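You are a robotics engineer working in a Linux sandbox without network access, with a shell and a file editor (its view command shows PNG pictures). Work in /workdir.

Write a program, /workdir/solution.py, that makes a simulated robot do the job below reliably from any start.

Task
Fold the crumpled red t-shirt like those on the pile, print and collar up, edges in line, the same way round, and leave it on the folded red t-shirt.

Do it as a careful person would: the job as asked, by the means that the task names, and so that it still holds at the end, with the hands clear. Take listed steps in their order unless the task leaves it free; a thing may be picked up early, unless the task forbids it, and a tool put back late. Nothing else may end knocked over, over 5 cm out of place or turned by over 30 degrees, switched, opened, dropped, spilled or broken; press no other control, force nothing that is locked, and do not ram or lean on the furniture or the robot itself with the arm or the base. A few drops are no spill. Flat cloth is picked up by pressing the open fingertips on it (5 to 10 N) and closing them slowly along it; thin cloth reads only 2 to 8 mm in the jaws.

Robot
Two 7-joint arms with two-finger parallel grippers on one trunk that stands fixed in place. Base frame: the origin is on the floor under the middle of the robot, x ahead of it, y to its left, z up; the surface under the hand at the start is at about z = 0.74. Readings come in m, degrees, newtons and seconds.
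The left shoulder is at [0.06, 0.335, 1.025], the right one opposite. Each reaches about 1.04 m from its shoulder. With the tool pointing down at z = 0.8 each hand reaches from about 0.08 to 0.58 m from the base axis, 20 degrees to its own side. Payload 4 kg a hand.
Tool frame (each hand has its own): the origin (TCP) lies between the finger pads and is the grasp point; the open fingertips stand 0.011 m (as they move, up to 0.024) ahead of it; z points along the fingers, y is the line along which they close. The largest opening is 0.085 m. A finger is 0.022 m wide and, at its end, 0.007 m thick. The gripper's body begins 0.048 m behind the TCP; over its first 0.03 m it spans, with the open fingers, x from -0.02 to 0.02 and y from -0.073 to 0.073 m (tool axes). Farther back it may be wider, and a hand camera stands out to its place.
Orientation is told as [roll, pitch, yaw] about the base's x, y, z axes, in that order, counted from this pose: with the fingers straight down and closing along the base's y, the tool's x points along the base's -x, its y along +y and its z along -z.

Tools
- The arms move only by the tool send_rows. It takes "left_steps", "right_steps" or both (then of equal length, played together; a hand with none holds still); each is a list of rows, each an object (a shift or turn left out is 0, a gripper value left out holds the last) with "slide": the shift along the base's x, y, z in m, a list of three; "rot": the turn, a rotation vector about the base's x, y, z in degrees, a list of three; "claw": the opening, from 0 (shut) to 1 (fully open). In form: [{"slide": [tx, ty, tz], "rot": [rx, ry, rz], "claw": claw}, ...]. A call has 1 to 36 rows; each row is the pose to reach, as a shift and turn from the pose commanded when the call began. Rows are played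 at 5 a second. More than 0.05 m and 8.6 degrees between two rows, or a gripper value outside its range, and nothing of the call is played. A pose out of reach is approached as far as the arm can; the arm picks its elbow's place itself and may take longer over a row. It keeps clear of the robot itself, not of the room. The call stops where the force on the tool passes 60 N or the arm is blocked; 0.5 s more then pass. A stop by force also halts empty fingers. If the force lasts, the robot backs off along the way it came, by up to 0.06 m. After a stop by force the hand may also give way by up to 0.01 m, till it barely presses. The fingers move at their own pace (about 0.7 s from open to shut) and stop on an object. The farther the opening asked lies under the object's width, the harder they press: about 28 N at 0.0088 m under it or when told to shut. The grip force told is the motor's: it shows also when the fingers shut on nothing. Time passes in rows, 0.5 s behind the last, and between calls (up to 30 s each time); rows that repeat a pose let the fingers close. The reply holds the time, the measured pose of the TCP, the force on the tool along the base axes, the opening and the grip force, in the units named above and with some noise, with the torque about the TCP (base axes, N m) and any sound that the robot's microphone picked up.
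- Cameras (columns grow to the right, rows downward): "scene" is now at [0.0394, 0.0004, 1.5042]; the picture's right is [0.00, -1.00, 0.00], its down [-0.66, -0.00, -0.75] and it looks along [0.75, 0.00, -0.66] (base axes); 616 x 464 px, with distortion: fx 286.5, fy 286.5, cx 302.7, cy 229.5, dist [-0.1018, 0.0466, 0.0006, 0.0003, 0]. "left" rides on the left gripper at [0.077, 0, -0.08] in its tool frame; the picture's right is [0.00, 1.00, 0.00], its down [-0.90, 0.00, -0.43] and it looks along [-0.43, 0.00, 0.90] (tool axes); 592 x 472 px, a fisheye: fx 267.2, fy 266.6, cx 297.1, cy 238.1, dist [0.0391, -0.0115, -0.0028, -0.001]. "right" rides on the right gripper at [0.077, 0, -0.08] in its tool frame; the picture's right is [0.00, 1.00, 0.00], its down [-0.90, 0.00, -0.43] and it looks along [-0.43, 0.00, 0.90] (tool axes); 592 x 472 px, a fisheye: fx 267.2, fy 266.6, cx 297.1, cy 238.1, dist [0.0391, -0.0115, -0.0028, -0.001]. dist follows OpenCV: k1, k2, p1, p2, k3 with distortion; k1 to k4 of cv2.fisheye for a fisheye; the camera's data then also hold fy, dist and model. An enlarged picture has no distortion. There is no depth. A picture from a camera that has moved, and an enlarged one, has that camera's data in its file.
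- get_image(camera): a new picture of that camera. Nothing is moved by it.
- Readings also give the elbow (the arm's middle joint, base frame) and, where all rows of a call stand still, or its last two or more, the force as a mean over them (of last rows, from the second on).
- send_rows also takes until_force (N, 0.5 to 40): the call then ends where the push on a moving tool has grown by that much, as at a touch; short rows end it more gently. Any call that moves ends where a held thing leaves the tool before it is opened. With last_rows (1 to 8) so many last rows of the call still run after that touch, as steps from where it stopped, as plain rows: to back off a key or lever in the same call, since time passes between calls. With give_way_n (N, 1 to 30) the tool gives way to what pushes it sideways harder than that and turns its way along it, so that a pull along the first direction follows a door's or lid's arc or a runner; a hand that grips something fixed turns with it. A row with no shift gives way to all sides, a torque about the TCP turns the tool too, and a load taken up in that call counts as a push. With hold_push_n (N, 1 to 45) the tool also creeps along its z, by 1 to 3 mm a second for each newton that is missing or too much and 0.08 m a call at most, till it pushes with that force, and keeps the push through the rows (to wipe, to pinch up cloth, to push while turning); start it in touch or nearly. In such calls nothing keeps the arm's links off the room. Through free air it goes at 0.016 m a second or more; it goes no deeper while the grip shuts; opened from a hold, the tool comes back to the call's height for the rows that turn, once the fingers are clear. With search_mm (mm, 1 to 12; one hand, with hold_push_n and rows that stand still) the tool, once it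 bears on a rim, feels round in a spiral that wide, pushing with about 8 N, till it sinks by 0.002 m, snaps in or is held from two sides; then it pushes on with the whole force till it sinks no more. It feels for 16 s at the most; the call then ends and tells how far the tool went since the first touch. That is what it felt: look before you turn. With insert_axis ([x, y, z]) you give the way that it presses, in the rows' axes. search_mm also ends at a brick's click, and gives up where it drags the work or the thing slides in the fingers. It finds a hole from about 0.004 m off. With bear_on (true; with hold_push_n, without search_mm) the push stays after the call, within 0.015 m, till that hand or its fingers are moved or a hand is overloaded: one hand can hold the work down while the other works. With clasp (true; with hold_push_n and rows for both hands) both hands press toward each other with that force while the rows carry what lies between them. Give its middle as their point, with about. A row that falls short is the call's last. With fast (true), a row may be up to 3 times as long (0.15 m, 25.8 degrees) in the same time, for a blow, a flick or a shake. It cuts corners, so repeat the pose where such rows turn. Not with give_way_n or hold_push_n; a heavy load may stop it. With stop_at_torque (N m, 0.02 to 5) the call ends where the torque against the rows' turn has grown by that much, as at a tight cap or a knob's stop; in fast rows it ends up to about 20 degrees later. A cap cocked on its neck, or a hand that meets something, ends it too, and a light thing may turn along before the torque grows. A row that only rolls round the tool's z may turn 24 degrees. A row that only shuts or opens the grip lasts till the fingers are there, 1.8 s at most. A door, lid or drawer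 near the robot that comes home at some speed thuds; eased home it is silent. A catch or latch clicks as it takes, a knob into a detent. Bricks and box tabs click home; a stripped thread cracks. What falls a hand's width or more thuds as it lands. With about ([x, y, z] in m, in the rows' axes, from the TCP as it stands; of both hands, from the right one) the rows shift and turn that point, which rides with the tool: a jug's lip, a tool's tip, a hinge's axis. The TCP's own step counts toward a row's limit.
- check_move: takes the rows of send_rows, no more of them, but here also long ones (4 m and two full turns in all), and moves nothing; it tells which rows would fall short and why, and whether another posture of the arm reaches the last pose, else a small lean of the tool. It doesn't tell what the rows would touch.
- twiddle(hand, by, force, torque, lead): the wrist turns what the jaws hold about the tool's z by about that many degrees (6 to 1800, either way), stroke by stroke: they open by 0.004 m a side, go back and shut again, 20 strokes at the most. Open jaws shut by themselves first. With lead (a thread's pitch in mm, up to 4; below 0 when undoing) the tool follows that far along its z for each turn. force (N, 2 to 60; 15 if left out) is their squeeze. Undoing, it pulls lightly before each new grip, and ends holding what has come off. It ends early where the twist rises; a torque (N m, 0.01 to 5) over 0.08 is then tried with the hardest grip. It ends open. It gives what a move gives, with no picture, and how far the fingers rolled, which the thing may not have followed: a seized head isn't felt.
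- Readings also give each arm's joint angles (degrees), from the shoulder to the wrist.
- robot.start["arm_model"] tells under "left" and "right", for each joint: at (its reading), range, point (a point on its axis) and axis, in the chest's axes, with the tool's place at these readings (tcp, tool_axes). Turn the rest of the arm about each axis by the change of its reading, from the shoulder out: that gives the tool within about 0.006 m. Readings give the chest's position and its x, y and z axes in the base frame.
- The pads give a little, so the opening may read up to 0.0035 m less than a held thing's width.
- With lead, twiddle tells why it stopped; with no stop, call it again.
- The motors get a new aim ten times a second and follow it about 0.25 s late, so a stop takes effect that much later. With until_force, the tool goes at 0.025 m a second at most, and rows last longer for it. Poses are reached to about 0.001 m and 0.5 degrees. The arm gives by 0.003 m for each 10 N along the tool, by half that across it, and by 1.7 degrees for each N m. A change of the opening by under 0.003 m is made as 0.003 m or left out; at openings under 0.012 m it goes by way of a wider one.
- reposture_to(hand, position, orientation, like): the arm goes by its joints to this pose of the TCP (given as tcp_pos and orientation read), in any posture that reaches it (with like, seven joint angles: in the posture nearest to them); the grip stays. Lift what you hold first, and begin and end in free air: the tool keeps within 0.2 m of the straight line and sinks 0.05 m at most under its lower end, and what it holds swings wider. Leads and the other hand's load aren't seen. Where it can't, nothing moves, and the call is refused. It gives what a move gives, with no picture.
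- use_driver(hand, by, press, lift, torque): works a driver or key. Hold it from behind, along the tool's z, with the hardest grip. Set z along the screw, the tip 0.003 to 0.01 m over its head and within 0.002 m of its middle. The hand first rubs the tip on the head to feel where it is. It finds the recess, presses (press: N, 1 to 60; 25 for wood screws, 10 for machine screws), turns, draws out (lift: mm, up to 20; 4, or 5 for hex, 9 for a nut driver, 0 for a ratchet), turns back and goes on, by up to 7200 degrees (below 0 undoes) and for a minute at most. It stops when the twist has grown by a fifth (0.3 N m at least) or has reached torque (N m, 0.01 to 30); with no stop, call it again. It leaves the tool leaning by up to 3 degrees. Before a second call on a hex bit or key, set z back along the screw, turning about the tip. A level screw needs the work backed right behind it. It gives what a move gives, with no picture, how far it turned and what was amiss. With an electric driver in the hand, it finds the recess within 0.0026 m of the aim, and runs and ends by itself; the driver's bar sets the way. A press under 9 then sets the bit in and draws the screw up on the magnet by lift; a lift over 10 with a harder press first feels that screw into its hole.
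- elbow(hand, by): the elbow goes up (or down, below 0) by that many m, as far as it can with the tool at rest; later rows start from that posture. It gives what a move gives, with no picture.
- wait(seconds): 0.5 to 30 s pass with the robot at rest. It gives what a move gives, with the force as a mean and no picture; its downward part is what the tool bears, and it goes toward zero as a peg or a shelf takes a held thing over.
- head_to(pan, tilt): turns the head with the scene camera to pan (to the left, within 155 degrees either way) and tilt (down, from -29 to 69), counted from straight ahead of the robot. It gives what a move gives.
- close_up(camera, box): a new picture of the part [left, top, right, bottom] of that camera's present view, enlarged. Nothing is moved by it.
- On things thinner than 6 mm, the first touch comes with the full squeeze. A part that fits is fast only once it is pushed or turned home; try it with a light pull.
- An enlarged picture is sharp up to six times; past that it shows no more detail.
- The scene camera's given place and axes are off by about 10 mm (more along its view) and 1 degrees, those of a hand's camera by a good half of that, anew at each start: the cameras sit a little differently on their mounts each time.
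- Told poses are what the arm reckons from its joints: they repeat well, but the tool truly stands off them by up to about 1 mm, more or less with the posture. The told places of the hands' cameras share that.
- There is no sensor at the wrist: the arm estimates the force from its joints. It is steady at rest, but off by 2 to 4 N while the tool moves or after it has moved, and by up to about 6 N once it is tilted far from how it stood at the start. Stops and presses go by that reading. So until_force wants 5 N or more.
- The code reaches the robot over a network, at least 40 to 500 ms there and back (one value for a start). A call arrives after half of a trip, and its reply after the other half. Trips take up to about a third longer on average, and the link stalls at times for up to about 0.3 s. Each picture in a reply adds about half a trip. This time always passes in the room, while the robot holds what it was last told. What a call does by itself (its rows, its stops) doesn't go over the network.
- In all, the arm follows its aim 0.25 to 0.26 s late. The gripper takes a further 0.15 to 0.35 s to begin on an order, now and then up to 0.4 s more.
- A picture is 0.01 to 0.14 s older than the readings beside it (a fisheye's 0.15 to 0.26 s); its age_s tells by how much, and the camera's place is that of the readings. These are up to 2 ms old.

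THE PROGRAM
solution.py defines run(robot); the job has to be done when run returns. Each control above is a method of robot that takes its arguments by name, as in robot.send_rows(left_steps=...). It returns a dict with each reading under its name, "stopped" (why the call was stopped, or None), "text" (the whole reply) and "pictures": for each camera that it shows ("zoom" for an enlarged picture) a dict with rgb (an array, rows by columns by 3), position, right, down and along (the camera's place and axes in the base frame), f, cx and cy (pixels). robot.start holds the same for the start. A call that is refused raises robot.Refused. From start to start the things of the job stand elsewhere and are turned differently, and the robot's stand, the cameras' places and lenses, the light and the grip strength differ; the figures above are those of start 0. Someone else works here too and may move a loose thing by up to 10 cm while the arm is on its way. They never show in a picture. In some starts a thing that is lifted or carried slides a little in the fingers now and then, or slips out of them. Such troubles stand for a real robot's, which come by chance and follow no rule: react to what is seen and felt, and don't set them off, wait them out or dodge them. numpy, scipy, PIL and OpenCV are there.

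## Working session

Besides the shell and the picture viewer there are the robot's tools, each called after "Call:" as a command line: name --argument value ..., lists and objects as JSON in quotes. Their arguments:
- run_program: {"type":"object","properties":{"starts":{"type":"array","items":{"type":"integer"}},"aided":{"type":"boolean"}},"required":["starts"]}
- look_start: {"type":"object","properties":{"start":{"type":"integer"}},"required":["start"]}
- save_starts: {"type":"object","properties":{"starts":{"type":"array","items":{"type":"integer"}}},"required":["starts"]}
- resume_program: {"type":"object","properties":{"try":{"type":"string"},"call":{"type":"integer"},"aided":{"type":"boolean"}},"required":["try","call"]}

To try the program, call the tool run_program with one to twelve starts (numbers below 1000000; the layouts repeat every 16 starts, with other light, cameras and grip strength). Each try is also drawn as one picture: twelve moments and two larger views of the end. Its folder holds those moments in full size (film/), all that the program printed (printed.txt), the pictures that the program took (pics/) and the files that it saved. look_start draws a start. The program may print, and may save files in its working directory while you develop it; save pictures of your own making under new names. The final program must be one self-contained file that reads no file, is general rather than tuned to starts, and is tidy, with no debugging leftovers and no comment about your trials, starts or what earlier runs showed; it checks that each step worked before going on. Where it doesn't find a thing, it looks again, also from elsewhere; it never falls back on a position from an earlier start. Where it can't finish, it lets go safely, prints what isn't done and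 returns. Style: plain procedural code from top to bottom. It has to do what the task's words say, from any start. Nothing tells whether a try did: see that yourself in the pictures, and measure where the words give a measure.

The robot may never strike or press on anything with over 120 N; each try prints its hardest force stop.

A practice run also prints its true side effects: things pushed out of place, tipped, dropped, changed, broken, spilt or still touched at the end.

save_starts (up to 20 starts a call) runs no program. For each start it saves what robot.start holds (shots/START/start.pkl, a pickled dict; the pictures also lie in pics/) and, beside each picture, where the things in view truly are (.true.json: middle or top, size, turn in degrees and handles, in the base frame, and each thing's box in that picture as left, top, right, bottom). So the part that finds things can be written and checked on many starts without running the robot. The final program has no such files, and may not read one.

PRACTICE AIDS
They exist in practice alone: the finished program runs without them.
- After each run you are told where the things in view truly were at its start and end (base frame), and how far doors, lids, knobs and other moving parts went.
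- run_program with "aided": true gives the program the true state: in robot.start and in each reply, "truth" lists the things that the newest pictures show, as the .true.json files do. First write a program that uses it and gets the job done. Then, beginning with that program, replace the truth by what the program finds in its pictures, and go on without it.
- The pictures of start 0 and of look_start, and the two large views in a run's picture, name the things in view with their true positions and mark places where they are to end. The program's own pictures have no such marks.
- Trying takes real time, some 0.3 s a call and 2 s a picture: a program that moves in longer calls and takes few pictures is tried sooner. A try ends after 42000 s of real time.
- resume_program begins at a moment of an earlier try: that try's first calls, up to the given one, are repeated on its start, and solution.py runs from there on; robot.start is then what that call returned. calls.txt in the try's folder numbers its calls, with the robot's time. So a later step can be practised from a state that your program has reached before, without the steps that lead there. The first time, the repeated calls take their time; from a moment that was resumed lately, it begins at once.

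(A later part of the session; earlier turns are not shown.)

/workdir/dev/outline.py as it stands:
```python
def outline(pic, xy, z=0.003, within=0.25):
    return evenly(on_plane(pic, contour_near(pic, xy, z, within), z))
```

```bash
cd /workdir/runs; for s in 80 81 82 83 84 85 86 87 88 92 94 95; do echo "== $s"; grep -E "NOTE (layout|state|flat|strip|packet|final|tips|collar|hem|edge)|TROUBLE" 023_start$s/log.txt | cut -c1-210 | awk '!seen[$0]++' | head -24; done
```

```text
== 80
NOTE layout 0 None
NOTE edge 0.418 place [0.433, -0.045]
NOTE state [] wide False hem False collar False print 0.0
NOTE state ['draw'] wide True hem False collar False print 0.0
NOTE tips [0.541, 0.158] [0.54, -0.307] 0.465
NOTE state ['draw', 'spread'] wide True hem True collar True print 0.0
NOTE collar [0.652, 0.01] [0.653, -0.089]
NOTE state ['draw', 'spread', 'collar'] wide True hem True collar True print 0.0
NOTE hem [0.85, 0.129] [0.879, -0.167] 0.04
NOTE state ['draw', 'spread', 'collar', 'hem'] wide True hem True collar True print 0.0
NOTE flat [0.487, -0.032] 177.631 [0.428, 0.432, 0.434] [0.316, 0.315, 0.31] [0.229, 0.242] area 0.141
NOTE strip [0.505, -0.021] 173.915 [[0.086, -0.078], [0.097, -0.077], [0.103, -0.072], [0.087, -0.07], [0.072, -0.068]]
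TROUBLE pinch<pinch<fold_hem the hand did not get over the cloth
NOTE state [] wide False hem False collar True print 0.0
NOTE tips [0.529, 0.158] [0.551, -0.228] 0.386
NOTE state ['draw', 'spread'] wide True hem False collar False print 0.0
NOTE tips [0.926, -0.041] [0.703, -0.179] 0.262
TROUBLE spread<lay_flat the tips are too near each other for two hands
NOTE state ['drop'] wide True hem False collar False print 0.0
NOTE tips [0.543, 0.162] [0.603, -0.252] 0.418
NOTE tips [0.752, 0.156] [0.815, -0.165] 0.327
NOTE state ['draw', 'spread', 'spread'] wide True hem True collar False print 0.0
NOTE hem [0.799, 0.121] [0.834, -0.195] 0.07
NOTE state ['draw', 'spread', 'spread', 'hem'] wide True hem True collar False print 0.0
== 81
NOTE layout 1 None
NOTE edge 0.27 place [0.285, -0.089]
NOTE state [] wide False hem False collar False print 0.0
NOTE state ['draw'] wide True hem False collar False print 0.0
NOTE tips [0.45, 0.127] [0.394, -0.308] 0.438
NOTE state ['draw', 'spread'] wide True hem True collar True print 0.0
NOTE collar [0.497, -0.066] [0.506, -0.174]
NOTE state ['draw', 'spread', 'collar'] wide True hem True collar True print 0.0
NOTE hem [0.679, 0.05] [0.692, -0.254] 0.04
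NOTE state ['draw', 'spread', 'collar', 'hem'] wide True hem True collar True print 0.0
NOTE flat [0.307, -0.087] 178.646 [0.424, 0.428, 0.428] [0.314, 0.308, 0.3] [0.221, 0.226] area 0.133
NOTE strip [0.313, -0.085] 178.33 [[0.073, -0.079], [0.07, -0.078], [0.083, -0.084], [0.08, -0.085], [0.078, -0.076]]
NOTE packet [0.414, -0.091] 178.804 0.205 0.177
NOTE final [0.003, 0.004, 0.013, 0.003] print 0.2
== 82
NOTE layout 2 {'tidy': 'slide'}
NOTE edge 0.27 place [0.285, -0.085]
NOTE state [] wide False hem False collar False print 0.0
NOTE state ['draw'] wide True hem False collar False print 0.0
NOTE tips [0.448, 0.119] [0.518, -0.331] 0.455
NOTE state ['draw', 'spread'] wide True hem False collar False print 0.0
NOTE tips [0.559, 0.151] [0.723, -0.167] 0.358
NOTE state ['draw', 'spread', 'spread'] wide True hem False collar False print 0.091
NOTE tips [0.594, 0.136] [0.712, -0.149] 0.309
NOTE state ['draw', 'spread', 'spread', 'spread'] wide True hem False collar True print 0.0
NOTE state ['draw'] wide False hem False collar False print 0.0
NOTE tips [0.446, 0.118] [0.525, -0.305] 0.43
NOTE tips [0.519, 0.146] [0.662, -0.142] 0.322
TROUBLE spread<lay_flat the shirt slipped
NOTE tips [0.551, 0.139] [0.449, -0.321] 0.472
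NOTE state ['draw', 'spread'] wide True hem True collar False print 0.0
NOTE hem [0.745, 0.08] [0.744, -0.227] 0.07
NOTE state ['draw', 'spread', 'hem'] wide True hem True collar False print 0.0
NOTE tips [0.634, 0.155] [0.634, -0.33] 0.485
NOTE state ['draw', 'spread', 'hem', 'spread'] wide True hem True collar False print 0.0
NOTE hem [0.73, 0.064] [0.722, -0.245] 0.07
NOTE state ['draw', 'spread', 'hem', 'spread', 'hem'] wide True hem True collar False print 0.0
NOTE tips [0.64, 0.161] [0.656, -0.326] 0.487
NOTE state ['draw', 'spread', 'hem', 'spread', 'hem', 'spread'] wide True hem True collar False print 0.0
== 83
NOTE layout 3 {'tidy': 'sleeves'}
NOTE edge 0.274 place [0.289, -0.115]
NOTE state [] wide False hem False collar False print 0.0
NOTE state ['draw'] wide True hem False collar False print 0.0
NOTE tips [0.453, 0.107] [0.45, -0.339] 0.446
NOTE state ['draw', 'spread'] wide True hem True collar True print 0.0
NOTE collar [0.516, -0.043] [0.5, -0.158]
NOTE state ['draw', 'spread', 'collar'] wide True hem True collar True print 0.0
NOTE state ['draw', 'spread', 'collar', 'hem'] wide True hem False collar True print 0.0
NOTE tips [0.442, 0.085] [0.519, -0.354] 0.446
NOTE state ['draw', 'spread'] wide True hem False collar False print 0.0
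NOTE tips [0.58, 0.114] [0.745, -0.222] 0.374
NOTE state ['draw', 'spread', 'spread'] wide True hem True collar False print 0.0
NOTE hem [0.72, 0.035] [0.737, -0.261] 0.07
NOTE state ['draw', 'spread', 'spread', 'hem'] wide True hem True collar False print 0.0
NOTE tips [0.669, 0.129] [0.64, -0.35] 0.48
NOTE state ['draw', 'spread', 'spread', 'hem', 'spread'] wide True hem True collar False print 0.0
NOTE hem [0.696, 0.046] [0.718, -0.252] 0.07
NOTE state ['draw', 'spread', 'spread', 'hem', 'spread', 'hem'] wide True hem True collar False print 0.0
NOTE tips [0.679, 0.125] [0.646, -0.357] 0.483
NOTE state ['draw', 'spread', 'spread', 'hem', 'spread', 'hem', 'spread'] wide True hem True collar False print 0.0
NOTE hem [0.693, 0.047] [0.716, -0.25] 0.07
NOTE state ['draw', 'spread', 'spread', 'hem', 'spread', 'hem', 'spread', 'hem'] wide True hem True collar False print 0.0
NOTE tips [0.678, 0.122] [0.648, -0.361] 0.484
== 84
NOTE layout 4 {'tidy': 'slide', 'rev': 0.135, 'fwd': 0.09}
NOTE edge 0.314 place [0.329, -0.074]
NOTE state [] wide False hem False collar False print 0.0
NOTE state ['draw'] wide True hem False collar False print 0.0
NOTE tips [0.447, 0.143] [0.402, -0.309] 0.455
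NOTE state ['draw', 'spread'] wide True hem True collar True print 0.0
NOTE collar [0.541, -0.032] [0.546, -0.131]
NOTE state ['draw', 'spread', 'collar'] wide True hem True collar True print 0.0
NOTE state ['draw', 'spread', 'collar', 'hem'] wide True hem True collar True print 0.0
NOTE flat [0.368, -0.077] -177.447 [0.433, 0.436, 0.434] [0.312, 0.313, 0.311] [0.227, 0.239] area 0.141
NOTE strip [0.375, -0.076] -179.874 [[0.082, -0.074], [0.077, -0.079], [0.086, -0.079], [0.086, -0.084], [0.078, -0.078]]
NOTE packet [0.475, -0.075] -178.727 0.202 0.177
NOTE final [0.009, 0.001, 0.002, -0.003] print 0.211
== 85
NOTE layout 5 {'tidy': 'sleeves'}
NOTE edge 0.263 place [0.28, 0.054]
NOTE state [] wide False hem False collar False print 0.0
NOTE state ['draw'] wide True hem False collar False print 0.0
NOTE tips [0.451, 0.282] [0.484, -0.174] 0.457
NOTE state ['draw', 'spread'] wide True hem True collar True print 0.0
NOTE collar [0.459, 0.101] [0.454, -0.0]
NOTE state ['draw', 'spread', 'collar'] wide True hem True collar True print 0.0
NOTE state ['draw', 'spread', 'collar', 'hem'] wide True hem True collar True print 0.0
NOTE flat [0.277, 0.047] 177.399 [0.42, 0.422, 0.423] [0.318, 0.315, 0.308] [0.241, 0.236] area 0.14
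NOTE strip [0.282, 0.056] 175.872 [[0.085, -0.084], [0.085, -0.089], [0.081, -0.092], [0.089, -0.091], [0.083, -0.085]]
NOTE packet [0.375, 0.049] 175.922 0.209 0.199
NOTE final [-0.002, 0.007, 0.017, 0.009] print 0.196
== 86
NOTE layout 6 {'tidy': 'none', 'rev': 0.135, 'fwd': 0.09}
NOTE edge 0.263 place [0.28, -0.095]
NOTE state [] wide False hem False collar False print 0.0
NOTE state ['draw'] wide True hem False collar False print 0.0
NOTE tips [0.443, 0.117] [0.431, -0.33] 0.447
NOTE state ['draw', 'spread'] wide True hem True collar True print 0.0
NOTE collar [0.506, -0.048] [0.492, -0.143]
NOTE state ['draw', 'spread', 'collar'] wide True hem False collar True print 0.0
NOTE tips [0.443, 0.111] [0.51, -0.328] 0.444
NOTE state ['draw', 'spread'] wide True hem False collar False print 0.0
NOTE tips [0.59, 0.148] [0.73, -0.209] 0.383
NOTE state ['draw', 'spread', 'spread'] wide True hem True collar False print 0.0
NOTE hem [0.719, 0.058] [0.73, -0.25] 0.07
NOTE state ['draw', 'spread', 'spread', 'hem'] wide True hem True collar True print 0.0
NOTE collar [0.565, -0.005] [0.561, -0.106]
NOTE state ['draw', 'spread', 'spread', 'hem', 'collar'] wide True hem True collar True print 0.0
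NOTE hem [0.509, 0.03] [0.522, -0.27] 0.07
NOTE state ['draw', 'spread', 'spread', 'hem', 'collar', 'hem'] wide True hem True collar True print 0.0
NOTE collar [0.352, -0.112] [0.358, -0.209]
NOTE state ['draw', 'spread', 'spread', 'hem', 'collar', 'hem', 'collar'] wide True hem False collar True print 0.0
NOTE tips [0.446, 0.106] [0.557, -0.332] 0.452
NOTE collar [0.505, -0.055] [0.503, -0.155]
NOTE state ['draw', 'spread', 'collar'] wide True hem True collar True print 0.0
NOTE hem [0.472, 0.042] [0.489, -0.257] 0.07
== 87
NOTE layout 7 {'pull': 0.06}
NOTE edge 0.31 place [0.325, -0.071]
NOTE state [] wide False hem False collar False print 0.0
NOTE state ['draw'] wide True hem False collar True print 0.0
NOTE tips [0.444, 0.137] [0.485, -0.305] 0.444
NOTE state ['draw', 'spread'] wide True hem True collar True print 0.0
NOTE collar [0.526, -0.018] [0.52, -0.117]
NOTE state ['draw', 'spread', 'collar'] wide True hem True collar True print 0.0
NOTE hem [0.727, 0.077] [0.734, -0.215] 0.06
TROUBLE pinch<pinch<pull_hem<tidy<lay_flat the hand did not get over the cloth
NOTE state ['drop'] wide True hem True collar True print 0.0
NOTE hem [0.727, 0.076] [0.732, -0.216] 0.06
NOTE hem [0.727, 0.076] [0.732, -0.217] 0.06
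NOTE hem [0.727, 0.077] [0.733, -0.216] 0.06
NOTE hem [0.727, 0.075] [0.733, -0.216] 0.06
NOTE hem [0.728, 0.076] [0.733, -0.215] 0.06
NOTE hem [0.727, 0.076] [0.733, -0.217] 0.06
NOTE hem [0.727, 0.076] [0.733, -0.215] 0.06
NOTE hem [0.728, 0.076] [0.733, -0.217] 0.06
NOTE hem [0.728, 0.076] [0.734, -0.215] 0.06
NOTE hem [0.726, 0.077] [0.733, -0.216] 0.06
NOTE hem [0.726, 0.077] [0.733, -0.215] 0.06
NOTE hem [0.727, 0.076] [0.733, -0.216] 0.06
NOTE state [] wide True hem True collar True print 0.0
== 88
NOTE layout 8 {'tidy': 'sleeves', 'cuffat': 0.7}
NOTE edge 0.368 place [0.383, -0.074]
NOTE state [] wide False hem False collar False print 0.0
NOTE state ['draw'] wide True hem False collar False print 0.0
NOTE tips [0.495, 0.142] [0.448, -0.313] 0.457
NOTE state ['draw', 'spread'] wide True hem True collar True print 0.0
NOTE collar [0.587, -0.034] [0.594, -0.135]
NOTE state ['draw', 'spread', 'collar'] wide True hem True collar True print 0.0
NOTE state ['draw', 'spread', 'collar', 'hem'] wide True hem True collar True print 0.0
NOTE flat [0.379, -0.097] -178.401 [0.41, 0.413, 0.414] [0.318, 0.314, 0.307] [0.24, 0.229] area 0.133
NOTE strip [0.379, -0.088] 178.538 [[0.089, -0.08], [0.077, -0.079], [0.082, -0.079], [0.082, -0.085], [0.074, -0.077]]
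NOTE packet [0.482, -0.089] 177.864 0.208 0.175
NOTE final [0.008, 0.006, 0.008, 0.007] print 0.195
== 92
NOTE layout 12 {'cuffat': 0.7, 'rev': 0.135, 'fwd': 0.09}
NOTE edge 0.214 place [0.28, -0.049]
NOTE state [] wide False hem False collar False print 0.0
NOTE state ['draw'] wide True hem False collar False print 0.0
NOTE tips [0.446, 0.163] [0.495, -0.282] 0.448
NOTE state ['draw', 'spread'] wide True hem True collar True print 0.0
NOTE collar [0.518, 0.015] [0.504, -0.091]
NOTE state ['draw', 'spread', 'collar'] wide True hem False collar True print 0.0
NOTE tips [0.439, 0.147] [0.473, -0.323] 0.471
NOTE state ['draw', 'spread'] wide True hem True collar False print 0.0
NOTE hem [0.69, 0.087] [0.678, -0.215] 0.07
NOTE state ['draw', 'spread', 'hem'] wide True hem True collar False print 0.0
NOTE tips [0.663, 0.197] [0.682, -0.266] 0.464
NOTE state ['draw', 'spread', 'hem', 'spread'] wide True hem False collar False print 0.0
NOTE tips [0.675, 0.052] [0.609, -0.286] 0.345
NOTE state ['draw', 'spread', 'hem', 'spread', 'spread'] wide True hem False collar False print 0.0
NOTE tips [0.442, 0.144] [0.529, -0.263] 0.416
NOTE state ['draw', 'spread'] wide True hem False collar False print 0.0
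NOTE tips [0.663, 0.055] [0.567, -0.281] 0.35
NOTE state ['draw', 'spread', 'spread'] wide True hem False collar False print 0.0
NOTE tips [0.686, 0.01] [0.586, -0.289] 0.315
NOTE state ['draw', 'spread', 'spread', 'spread'] wide True hem False collar False print 0.0
NOTE state ['draw'] wide False hem False collar False print 0.0
NOTE tips [0.448, 0.15] [0.436, -0.267] 0.418
== 94
NOTE layout 14 {'tidy': 'slide', 'pull': 0.06}
NOTE edge 0.265 place [0.28, -0.152]
NOTE state [] wide False hem False collar False print 0.0
NOTE state ['draw'] wide True hem False collar False print 0.0
NOTE tips [0.45, 0.055] [0.451, -0.394] 0.449
NOTE state ['draw', 'spread'] wide True hem True collar True print 0.0
NOTE collar [0.49, -0.101] [0.49, -0.195]
NOTE state ['draw', 'spread', 'collar'] wide True hem True collar True print 0.0
NOTE hem [0.625, 0.006] [0.654, -0.278] 0.07
NOTE state ['draw', 'spread', 'collar', 'hem'] wide True hem True collar True print 0.0
NOTE flat [0.304, -0.142] 179.312 [0.42, 0.42, 0.421] [0.312, 0.302, 0.291] [0.219, 0.228] area 0.131
NOTE strip [0.313, -0.136] 176.23 [[0.086, -0.074], [0.093, -0.077], [0.1, -0.083], [0.085, -0.084], [0.074, -0.073]]
NOTE packet [0.421, -0.133] 177.103 0.21 0.209
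NOTE final [0.005, 0.003, 0.018, 0.012] print 0.188
== 95
NOTE layout 15 {'tidy': 'none', 'cuffat': 0.7}
NOTE edge 0.267 place [0.282, -0.016]
NOTE state [] wide False hem False collar False print 0.0
NOTE state ['draw'] wide True hem False collar False print 0.0
NOTE tips [0.454, 0.198] [0.413, -0.243] 0.443
NOTE state ['draw', 'spread'] wide True hem True collar False print 0.0
NOTE state ['draw', 'spread'] wide True hem True collar True print 0.0
NOTE collar [0.51, 0.075] [0.49, -0.057]
NOTE state ['draw', 'spread', 'collar'] wide True hem True collar True print 0.0
NOTE state ['draw', 'spread', 'collar', 'hem'] wide True hem True collar True print 0.0
NOTE flat [0.281, -0.038] -172.347 [0.426, 0.427, 0.423] [0.312, 0.313, 0.315] [0.214, 0.231] area 0.132
NOTE strip [0.282, -0.028] -174.159 [[0.088, -0.077], [0.09, -0.075], [0.089, -0.083], [0.09, -0.085], [0.083, -0.081]]
NOTE packet [0.377, -0.011] -173.248 0.202 0.192
NOTE final [0.01, -0.001, 0.013, 0.013] print 0.2
```

```bash
cd /workdir/dev && cat seq.py lib.py; cat ../src/c_see.py
```

```text
"""seq.py RUN size W cols starts idxs [cam]: top views round the shirt."""
exec(open('/workdir/dev/lib.py').read())
import re
run,size,W,cols=sys.argv[1],float(sys.argv[2]),int(sys.argv[3]),int(sys.argv[4]); ts=[]
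cam=sys.argv[7] if len(sys.argv)>7 else 'right'
for s in sys.argv[5].split(','):
    P=pics(run,s,cam)
    own=[eval(re.search(r'own (.*) neck',l).group(1)) if ' own ' in l else None for l in open(f'/workdir/runs/{run}_start{s}/log.txt') if l.startswith('   pic') and f' {cam} t=' in l]
    for i in map(int,sys.argv[6].split(',')):
        if not -len(P)<=i<len(P): ts.append(np.zeros((W,W,3),np.uint8)); continue
        p=P[i]; z=0.065 if cam=='left' and size<0.4 else 0.005
        try:
            sh=outline(p,p['position'][:2]-[0.05,0],z,0.35); c=(sh.max(0)+sh.min(0))/2
        except Trouble: c=p['position'][:2]
        t=Top(p,c,size,W,z); cv2.putText(t.im,'%.2f,%.2f'%tuple(c),(W-85,12),0,0.42,(0,255,255),1)
        if len(own)==len(P) and own[i]:
            for q,col in zip(own[i],((255,0,0),(255,0,0),(0,255,0),(0,255,255))): t.dot(q,col,2)
        ts.append(t)
sheet(ts,cols)
import glob, json, sys
for _f in ('a_geo','b_arm','c_see'): exec(open(f'/workdir/src/{_f}.py').read())
exec(open('/workdir/dev/outline.py').read())
def load(path):
    d=json.load(open(path.replace('.png','.json')))
    d={k:(np.array(v) if isinstance(v,list) else v) for k,v in d.items()}
    d['rgb']=cv2.imread(path)[:,:,::-1].copy(); d['name']=path.split('/')[-3][9:]+':'+path.split('/')[-1][:5]
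    return d
def pics(run,s,cam):
    fs=sorted(glob.glob(f'/workdir/runs/{run}_start{s}/pics/*_{cam}.png'))
    return [load(f) for f in fs if not f.split('/')[-1].startswith('000')]
class Top:
    def __init__(s,pic,c,size,W,z,gain=1.3):
        s.c=np.array(c,float); s.r=size/W; s.W=W
        s.im=np.clip(colours_at(pic,grid(s.c,toward(180),size,size,s.r),z)*gain,0,255).astype(np.uint8)[:W,:W,::-1].copy()
        cv2.putText(s.im,pic['name'],(2,12),0,0.42,(0,255,255),1)
    def px(s,p):
        q=(s.c-np.array(p)[...,:2])/s.r+s.W/2; return q[...,::-1].round().astype(np.int32)
    def line(s,p,col=(0,255,255),closed=True): cv2.polylines(s.im,[s.px(p)],closed,col,1)
    def dot(s,p,col=(255,255,0),r=3): cv2.circle(s.im,tuple(int(v) for v in s.px(p)),r,col,1)
def sheet(ts,cols):
    ims=[t.im if hasattr(t,'im') else t for t in ts]
    while len(ims)%cols: ims.append(ims[0]*0)
    cv2.imwrite('/tmp/m.png',np.vstack([np.hstack(ims[i:i+cols]) for i in range(0,len(ims),cols)]))
def things(s): return json.load(open(f'/workdir/shots/{s%16}/pics/000_scene.true.json'))['things']
# ---------------------------------------------------------------- pictures

def corrected(pic, fix):
    """The picture with its camera shifted and turned on its mount."""
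    axes = np.array([pic['right'], pic['down'], pic['along']], float)
    right, down, along = Rotation.from_rotvec(fix[3:]).as_matrix() @ axes
    return dict(pic, right=right, down=down, along=along, position=np.array(pic['position']) + fix[:3] @ axes)


def lens_of(pic):
    K = np.array([[pic['f'], 0, pic['cx']], [0, pic.get('fy', pic['f']), pic['cy']], [0, 0, 1]], float)
    return K, np.array(pic.get('dist', np.zeros(4)), float)


def on_plane(pic, pixels, z):
    """Where the rays through these pixels meet the level z."""
    undistort = cv2.fisheye.undistortPoints if pic.get('model') == 'fisheye' else cv2.undistortPoints
    n = undistort(np.asarray(pixels, float).reshape(-1, 1, 2), *lens_of(pic)).reshape(-1, 2)
    d = n[:, :1] * pic['right'] + n[:, 1:] * pic['down'] + pic['along']
    return pic['position'][:2] + d[:, :2] * ((TABLE + z - pic['position'][2]) / np.minimum(d[:, 2], -0.05))[:, None]


def colours_at(pic, places, z):
    """The colours that a hand camera sees at these places on the level z."""
    d = np.c_[places.reshape(-1, 2), np.full(places.size // 2, TABLE + z)] - pic['position']
    n = np.c_[d @ pic['right'], d @ pic['down']] / np.maximum(d @ pic['along'], 1e-3)[:, None]
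    pixels = cv2.fisheye.distortPoints(n[:, None], *lens_of(pic)).reshape(places.shape).astype(np.float32)
    return cv2.remap(pic['rgb'].astype(np.float32), pixels[..., 0], pixels[..., 1], cv2.INTER_LINEAR)


def grid(middle, way, length, width, step=0.002):
    a, b = np.meshgrid(np.arange(-length / 2, length / 2, step), np.arange(-width / 2, width / 2, step), indexing='ij')
    return middle + a[..., None] * way + b[..., None] * left_of(way)


def redness(rgb):
    rgb = cv2.GaussianBlur(rgb.astype(np.float32), (0, 0), 0.9)
    return rgb[..., 0] / (rgb[..., 1] + rgb[..., 2] + 4)


def red_contours(pic):
    """Pixel outlines of the red things in a picture."""
    r = cv2.resize(redness(pic['rgb']), None, fx=2, fy=2, interpolation=cv2.INTER_LINEAR)
    if (r > 1.05).sum() < 400:
        return []
    level = np.median(r[r > 1.05])
    mask = cv2.morphologyEx((r > 0.72 * level).astype(np.uint8), cv2.MORPH_OPEN, np.ones((3, 3)))
    found = []
    for c in cv2.findContours(mask, cv2.RETR_EXTERNAL, cv2.CHAIN_APPROX_NONE)[0]:
        if cv2.contourArea(c) > 600:
            inside = cv2.drawContours(np.zeros_like(mask), [c], 0, 1, -1) & mask
            if np.median(r[inside > 0]) > 0.88 * level:
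                found.append(c[:, 0] / 2.0 - 0.25)
    return found


def contour_near(pic, xy, z, within=0.25):
    """The pixel outline of the piece of red cloth nearest to xy."""
    best = None
    for c in red_contours(pic):
        shape = on_plane(pic, c, z)
        if area_of(shape) > 0.012 and np.linalg.norm(middle_of(shape) - xy) < within:
            best, within = c, np.linalg.norm(middle_of(shape) - xy)
    need(best is not None, 'the shirt is not where it was looked for')
    return best


def print_in(pic, contour):
    """The pixels of white print within a pixel outline, and the share of it that they take."""
    inside = cv2.fillPoly(np.zeros(pic['rgb'].shape[:2], np.uint8), [contour.round().astype(np.int32)], 1)
    inside = cv2.erode(inside, np.ones((5, 5))) > 0
    green = pic['rgb'][..., 1].astype(float)
    white = inside & (green > np.median(pic['rgb'][..., 0][inside]) * 0.95)
    return np.argwhere(white)[:, ::-1], white.sum() / max(inside.sum(), 1)


def hull_of(contour):
    return evenly(cv2.convexHull(contour.astype(np.float32))[:, 0].astype(float), 1.0)


def box_around(shape, near=0.0):
    """Middle, long way (the one nearest to the heading `near`), length and width of the tightest rectangle."""
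    middle, _, angle = cv2.minAreaRect(shape.astype(np.float32))
    way = toward(wrap(angle, near, 90))
    return np.array(middle), way, np.ptp(shape @ way), np.ptp(shape @ left_of(way))


def shirts_in(pic):
    """(likeness to a pile, middle) for each piece of red cloth on the table, the most pile-like first."""
    found = []
    for c in red_contours(pic):
        shape = on_plane(pic, hull_of(c), 0.03)
        x, y = middle_of(shape)
        if 0.015 < area_of(shape) < 0.25 and 0.2 < x < 1.0 and abs(y) < 0.8:
            _, _, length, width = box_around(shape)
            printed = min(print_in(pic, hull_of(c))[1], 0.1)
            found.append((area_of(shape) / (length * width) + 2 * printed - max(0, length * width - 0.06) * 3, np.array([x, y])))
    return sorted(found, key=lambda f: -f[0])


def table_edge(pic, xy):
    """The x of the table's near edge: the first line across where the colour changes, coming from xy; or None."""
    places = grid(np.array([xy[0] - 0.25, xy[1]]), toward(180), 0.5, 0.4)
    rgb = cv2.GaussianBlur(colours_at(pic, places, 0.0), (0, 0), 1.0)
    tone = np.log(rgb + 8)
    hue = tone - tone.mean(2, keepdims=True)
    step = np.abs(tone[6:] - tone[:-6]).mean(2) + 3 * np.abs(hue[6:] - hue[:-6]).mean(2)
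    red = cv2.dilate((redness(rgb) > 0.85).astype(np.uint8), np.ones((15, 5)))[3:-3] > 0
    strength = np.percentile(np.where(red, 0, step), 35, axis=1)
    if strength.max() <= 0.2:
        return None
    first = np.argmax(strength > 0.2)
    return places[3 + first + strength[first:first + 6].argmax(), 0, 0]


def mount_error(pics, xy):
    """The camera's error on its mount that makes several views of flat cloth agree."""
    contours = [contour_near(p, xy, 0.003) for p in pics]
    spread = np.r_[[0.005] * 3, [0.008] * 3]

    def misfit(f, scale):
        shapes = [on_plane(corrected(p, f * spread), c, 0.003) for p, c in zip(pics, contours)]
        d = np.concatenate([gaps(shapes[i - 1][::8], shapes[i]) for i in range(len(pics))]) / scale
        return np.r_[0.5 * np.sign(d) * np.sqrt(np.log1p(d * d)), f]
    f = np.zeros(6)
    for scale in (0.006, 0.0015):
        f = least_squares(misfit, f, args=(scale,), max_nfev=15).x
    return f * spread


def height_of(pics, middle):
    """The level at which two views of a printed top agree."""
    def likeness(z):
        a, b = (colours_at(p, grid(middle, toward(0), 0.16, 0.14), z)[..., 1].ravel() for p in pics)
        return np.corrcoef(a, b)[0, 1]
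    return max(np.arange(0.01, 0.16, 0.001), key=likeness)
```

```bash
cd /workdir/dev && python3 seq.py 023 0.34 400 3 81,84,85,88,94,95 -1 left
```

```text
(no output)
```

View /tmp/m.png

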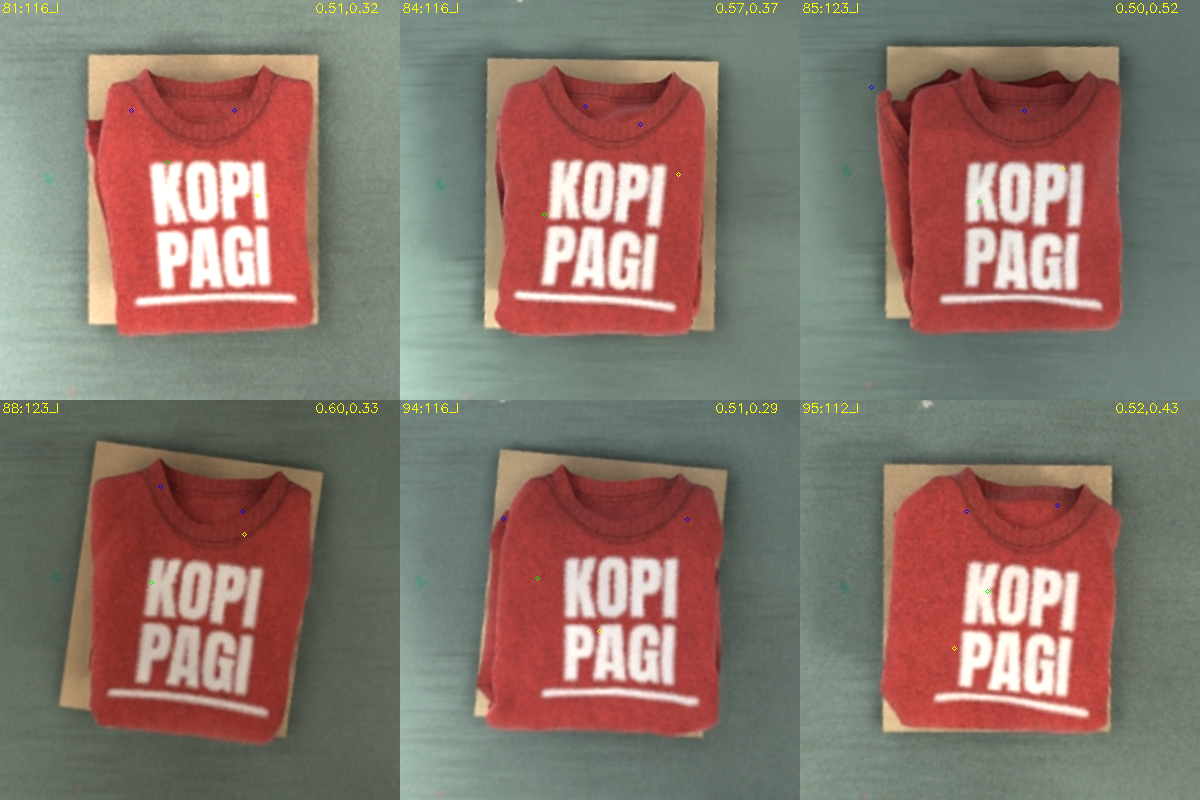

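```bash
cd /workdir/runs && grep -B3 -A2 -m1 "TROUBLE" 023_start80/log.txt | cut -c1-420; echo; grep -B3 -A2 -m1 "TROUBLE" 023_start87/log.txt | cut -c1-420; grep -n -i -m5 "refus" 023_start87/calls.txt 023_start80/calls.txt | cut -c1-300; cd ../dev; python3 seq.py 023 0.62 300 5 82,83,86,92 1,2,3,7,8
```

```text
NOTE strip [0.505, -0.021] 173.915 [[0.086, -0.078], [0.097, -0.077], [0.103, -0.072], [0.087, -0.07], [0.072, -0.068]]
[pinch<pinch<fold_hem] t=150.0 real=1859 stopped in row 7 (left hand): the arm was blocked; the commanded pose is now the measured  | l 0.914 0.005 0.023 -50 34 -43 Fz=-2.8 w=0.0308 q=13,80,15,38,-82,42,90 | r 0.918 -0.130 0.063 53 32 39 Fz=3.3 w=0.0308 q=-14,85,-65,37,28,40,55
     ! stops so far: 1
TROUBLE pinch<pinch<fold_hem the hand did not get over the cloth
[put_down] t=152.4 real=1885  | l 0.915 0.005 0.120 -50 34 -43 Fz=-2.1 w=0.0308 q=14,72,18,39,-76,46,81
     ! stops so far: 1

NOTE hem [0.727, 0.077] [0.734, -0.215] 0.06
[pinch<pinch<pull_hem<tidy] t=69.8 real=885  | l 0.695 0.126 0.138 1 4 -0 Fz=-1.2 w=0.0314 q=175,-73,93,50,78,96,-47 | r 0.715 -0.249 0.128 1 0 -0 Fz=0.0 w=0.0311 q=6,56,-3,44,3,80,-7
     ! left hand out of reach, approached as far as the arm can: row 5 (row 5: joint 1 at its end (1 is at the shoulder); short by 0.023 m and 0.0 degrees)
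TROUBLE pinch<pinch<pull_hem<tidy<lay_flat the hand did not get over the cloth
[view<look<lay_flat] t=72.5 real=887  | r 0.554 -0.071 0.281 0 -0 0 Fz=0.3 w=0.0847 q=25,36,-4,57,2,88,-29 | l 0.421 0.441 0.280 0 -0 -0 Fz=-0.4 w=0.0355 q=115,-60,62,97,54,110,-46
   pic view<look<lay_flat right t=72.5 own [[0.728, 0.075, 0.744], [0.733, -0.22, 0.745], [0.435, -0.28, 0.751], [0.462, 0.105, 0.741]] neck [0.333, -0.074, 0.742] open 0.87 top 0.767
```

View /tmp/m.png

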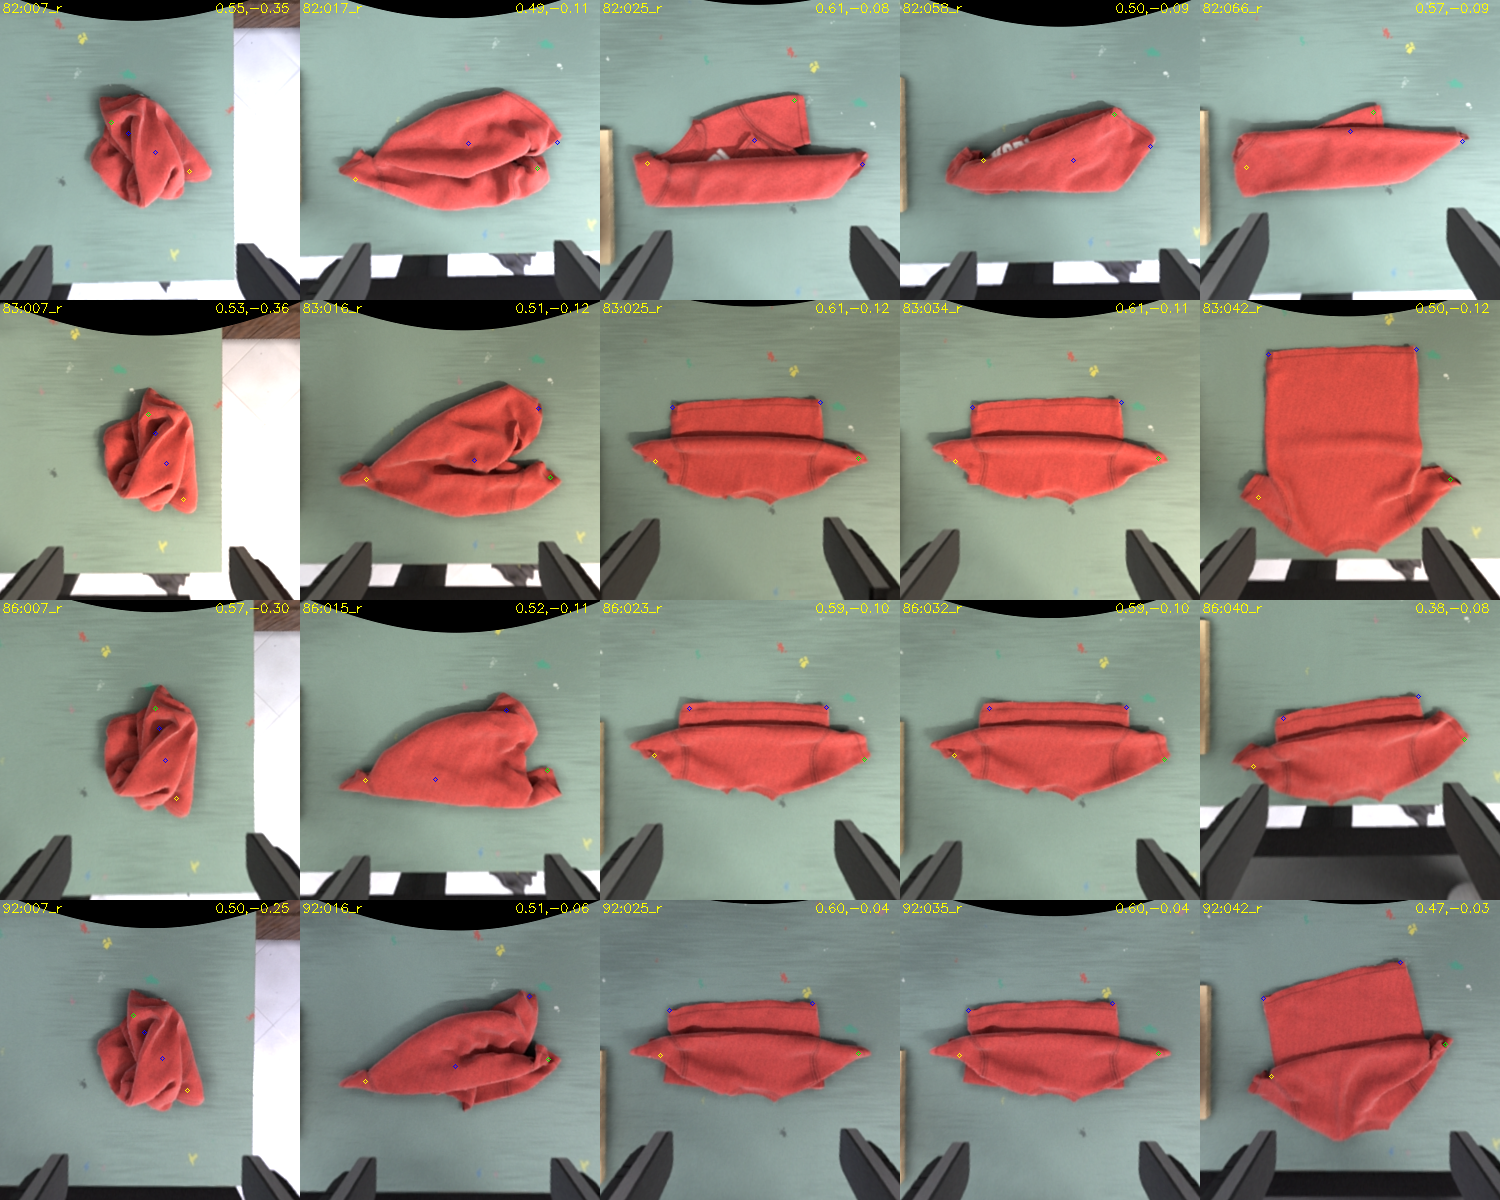

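```bash
cd /workdir/runs && grep -v "^   pic" 023_start87/log.txt | sed -e 's/real=[0-9]* //' -e 's/Fz=[-0-9.]* w=[0-9.]* //g' | head -44 | cut -c1-200; echo; grep -v "^   pic" 023_start80/log.txt | sed -e 's/real=[0-9]* //' -e 's/Fz=[-0-9.]* w=[0-9.]* //g' | grep -B4 -m1 TROUBLE | cut -c1-250
```

```text
NOTE layout 7 {'pull': 0.06}
[find_shirts] t=3.1  | l 0.420 0.440 0.280 0 0 -0 q=119,-14,129,97,11,75,8 | r 0.420 -0.440 0.280 -0 0 -0 q=1,10,22,96,-4,74,21
[view<choose_place] t=6.3  | r 0.496 -0.300 0.280 -0 0 0 q=14,18,15,85,-5,77,1 | l 0.420 0.440 0.280 0 0 -0 q=119,-14,129,97,11,75,8
NOTE edge 0.31 place [0.325, -0.071]
[view<look<lay_flat] t=7.6  | r 0.546 -0.300 0.280 -0 -0 0 q=12,25,15,75,-6,81,2 | l 0.420 0.440 0.280 0 0 -0 q=119,-14,129,97,11,75,8
NOTE state [] wide False hem False collar False print 0.0
[pinch<pinch<draw_out<lay_flat] t=9.6  | r 0.454 -0.399 0.058 66 0 -0 q=-32,35,-32,112,28,40,49
[pinch<pinch<draw_out<lay_flat] t=12.9  | r 0.456 -0.400 0.003 66 -0 0 q=-29,42,-26,114,33,32,45
[trail<draw_out<lay_flat] t=17.2  | r 0.516 -0.256 0.460 -32 9 1 q=-8,18,-28,55,10,100,-48
[carry_out<trail<draw_out<lay_flat] t=24.2  | r 0.446 0.136 0.100 -80 0 -0 q=43,50,-16,64,13,67,-138
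[view<look<lay_flat] t=26.7  | r 0.508 -0.098 0.281 0 0 -0 q=-4,40,-64,69,36,90,-54 | l 0.420 0.439 0.280 0 0 -0 q=119,-14,129,97,11,75,8
NOTE state ['draw'] wide True hem False collar True print 0.0
NOTE tips [0.444, 0.137] [0.485, -0.305] 0.444
[pinch<pinch<spread<lay_flat] t=29.0  | l 0.444 0.122 0.058 -85 -0 0 q=172,-45,128,107,46,52,17 | r 0.482 -0.292 0.059 -83 0 -0 q=-16,37,-30,108,27,42,-113
[pinch<pinch<spread<lay_flat] t=32.6  | l 0.445 0.122 0.003 -85 0 0 q=174,-52,130,110,56,47,10 | r 0.484 -0.291 0.004 -83 0 0 q=-12,43,-25,110,31,34,-116
[spread<lay_flat] t=36.9  | l 0.820 0.157 0.370 -90 31 -15 q=169,-52,113,39,49,72,63 | r 0.820 -0.298 0.370 -90 31 9 q=-12,45,-33,38,18,70,-97
[carry_out<spread<lay_flat] t=43.7  | l 0.630 0.186 0.101 -90 -0 -0 q=167,-58,122,71,48,76,48 | r 0.630 -0.328 0.100 -90 0 -0 q=-14,48,-28,74,23,64,-106
[view<look<lay_flat] t=46.7  | r 0.659 -0.085 0.280 -0 7 3 q=7,51,-52,40,40,93,-38 | l 0.420 0.439 0.280 -0 -0 -0 q=115,-15,124,97,12,75,6
NOTE state ['draw', 'spread'] wide True hem True collar True print 0.0
[view<calibrate<lay_flat] t=49.1  | r 0.617 -0.070 0.281 80 1 1 q=9,54,-64,38,49,103,36 | l 0.420 0.439 0.280 -0 -0 -0 q=115,-15,124,97,12,75,6
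[view<calibrate<lay_flat] t=52.1  | r 0.616 -0.002 0.281 -0 5 3 q=27,46,-9,39,6,90,-33 | l 0.420 0.439 0.280 -0 -0 -0 q=115,-15,124,97,12,75,6
[view<calibrate<lay_flat] t=53.8  | r 0.641 -0.147 0.281 -0 -0 0 q=15,45,-8,39,6,96,-20 | l 0.420 0.439 0.280 -0 0 0 q=115,-15,124,97,12,75,6
NOTE fix right [-2.748, -8.182, 2.814, -1.555, -7.166, -1.74]
[view<look<lay_flat] t=55.5  | r 0.627 -0.073 0.280 -0 3 1 q=22,44,-8,41,6,92,-27 | l 0.420 0.440 0.280 -0 -0 -0 q=115,-15,124,97,12,75,6
NOTE state ['draw', 'spread'] wide True hem True collar True print 0.0
NOTE collar [0.526, -0.018] [0.52, -0.117]
[slide<pull_collar<lay_flat] t=57.5  | r 0.536 -0.067 0.047 -4 0 -0 q=25,46,-7,84,6,51,-37
[slide<pull_collar<lay_flat] t=58.7  | r 0.537 -0.067 -0.010 -4 0 -0 q=25,51,-6,85,7,44,-38
[slide<pull_collar<lay_flat] t=61.6  | r 0.341 -0.070 -0.011 0 0 0 q=40,39,-4,119,6,22,-49
[slide<pull_collar<lay_flat] t=62.8  | r 0.339 -0.071 0.066 -0 -0 0 q=38,28,-6,116,4,36,-47
[view<look<lay_flat] t=64.8  | r 0.564 -0.071 0.280 0 -0 -0 q=25,37,-4,54,2,89,-28 | l 0.420 0.439 0.280 -0 0 0 q=115,-15,124,97,13,75,6
NOTE state ['draw', 'spread', 'collar'] wide True hem True collar True print 0.0
NOTE hem [0.727, 0.077] [0.734, -0.215] 0.06
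[pinch<pinch<pull_hem<tidy] t=69.8  | l 0.695 0.126 0.138 1 4 -0 q=175,-73,93,50,78,96,-47 | r 0.715 -0.249 0.128 1 0 -0 q=6,56,-3,44,3,80,-7
     ! left hand out of reach, approached as far as the arm can: row 5 (row 5: joint 1 at its end (1 is at the shoulder); short by 0.023 m and 0.0 degrees)
TROUBLE pinch<pinch<pull_hem<tidy<lay_flat the hand did not get over the cloth
[view<look<lay_flat] t=72.5  | r 0.554 -0.071 0.281 0 -0 0 q=25,36,-4,57,2,88,-29 | l 0.421 0.441 0.280 0 -0 -0 q=115,-60,62,97,54,110,-46
NOTE state ['drop'] wide True hem True collar True print 0.0
NOTE hem [0.727, 0.076] [0.732, -0.216] 0.06
[pinch<pinch<pull_hem<tidy] t=75.4  | l 0.696 0.128 0.138 1 4 -0 q=175,-74,90,50,80,98,-47 | r 0.714 -0.249 0.132 1 -0 0 q=6,56,-3,43,3,80,-7
     ! left hand out of reach, approached as far as the arm can: row 5 (row 5: joint 1 at its end (1 is at the shoulder); short by 0.024 m and 0.0 degrees)
TROUBLE pinch<pinch<pull_hem<tidy<lay_flat the hand did not get over the cloth
[view<look<lay_flat] t=78.2  | r 0.555 -0.072 0.278 -0 0 0 q=26,36,-4,57,2,87,-29 | l 0.420 0.439 0.280 -0 -0 0 q=116,-62,60,97,56,113,-48
NOTE state ['drop'] wide True hem True collar True print 0.0

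[view<look<fold_sides] t=146.4  | r 0.675 -0.014 0.279 -0 12 6 q=20,47,-23,40,19,82,-35 | l 0.420 0.439 0.280 -0 0 -0 q=31,14,61,97,-13,76,33
NOTE strip [0.505, -0.021] 173.915 [[0.086, -0.078], [0.097, -0.077], [0.103, -0.072], [0.087, -0.07], [0.072, -0.068]]
[pinch<pinch<fold_hem] t=150.0 stopped in row 7 (left hand): the arm was blocked; the commanded pose is now the measured  | l 0.914 0.005 0.023 -50 34 -43 q=13,80,15,38,-82,42,90 | r 0.918 -0.130 0.063 53 32 39 q=-14,85,-65,37,28,40,55
     ! stops so far: 1
TROUBLE pinch<pinch<fold_hem the hand did not get over the cloth
```

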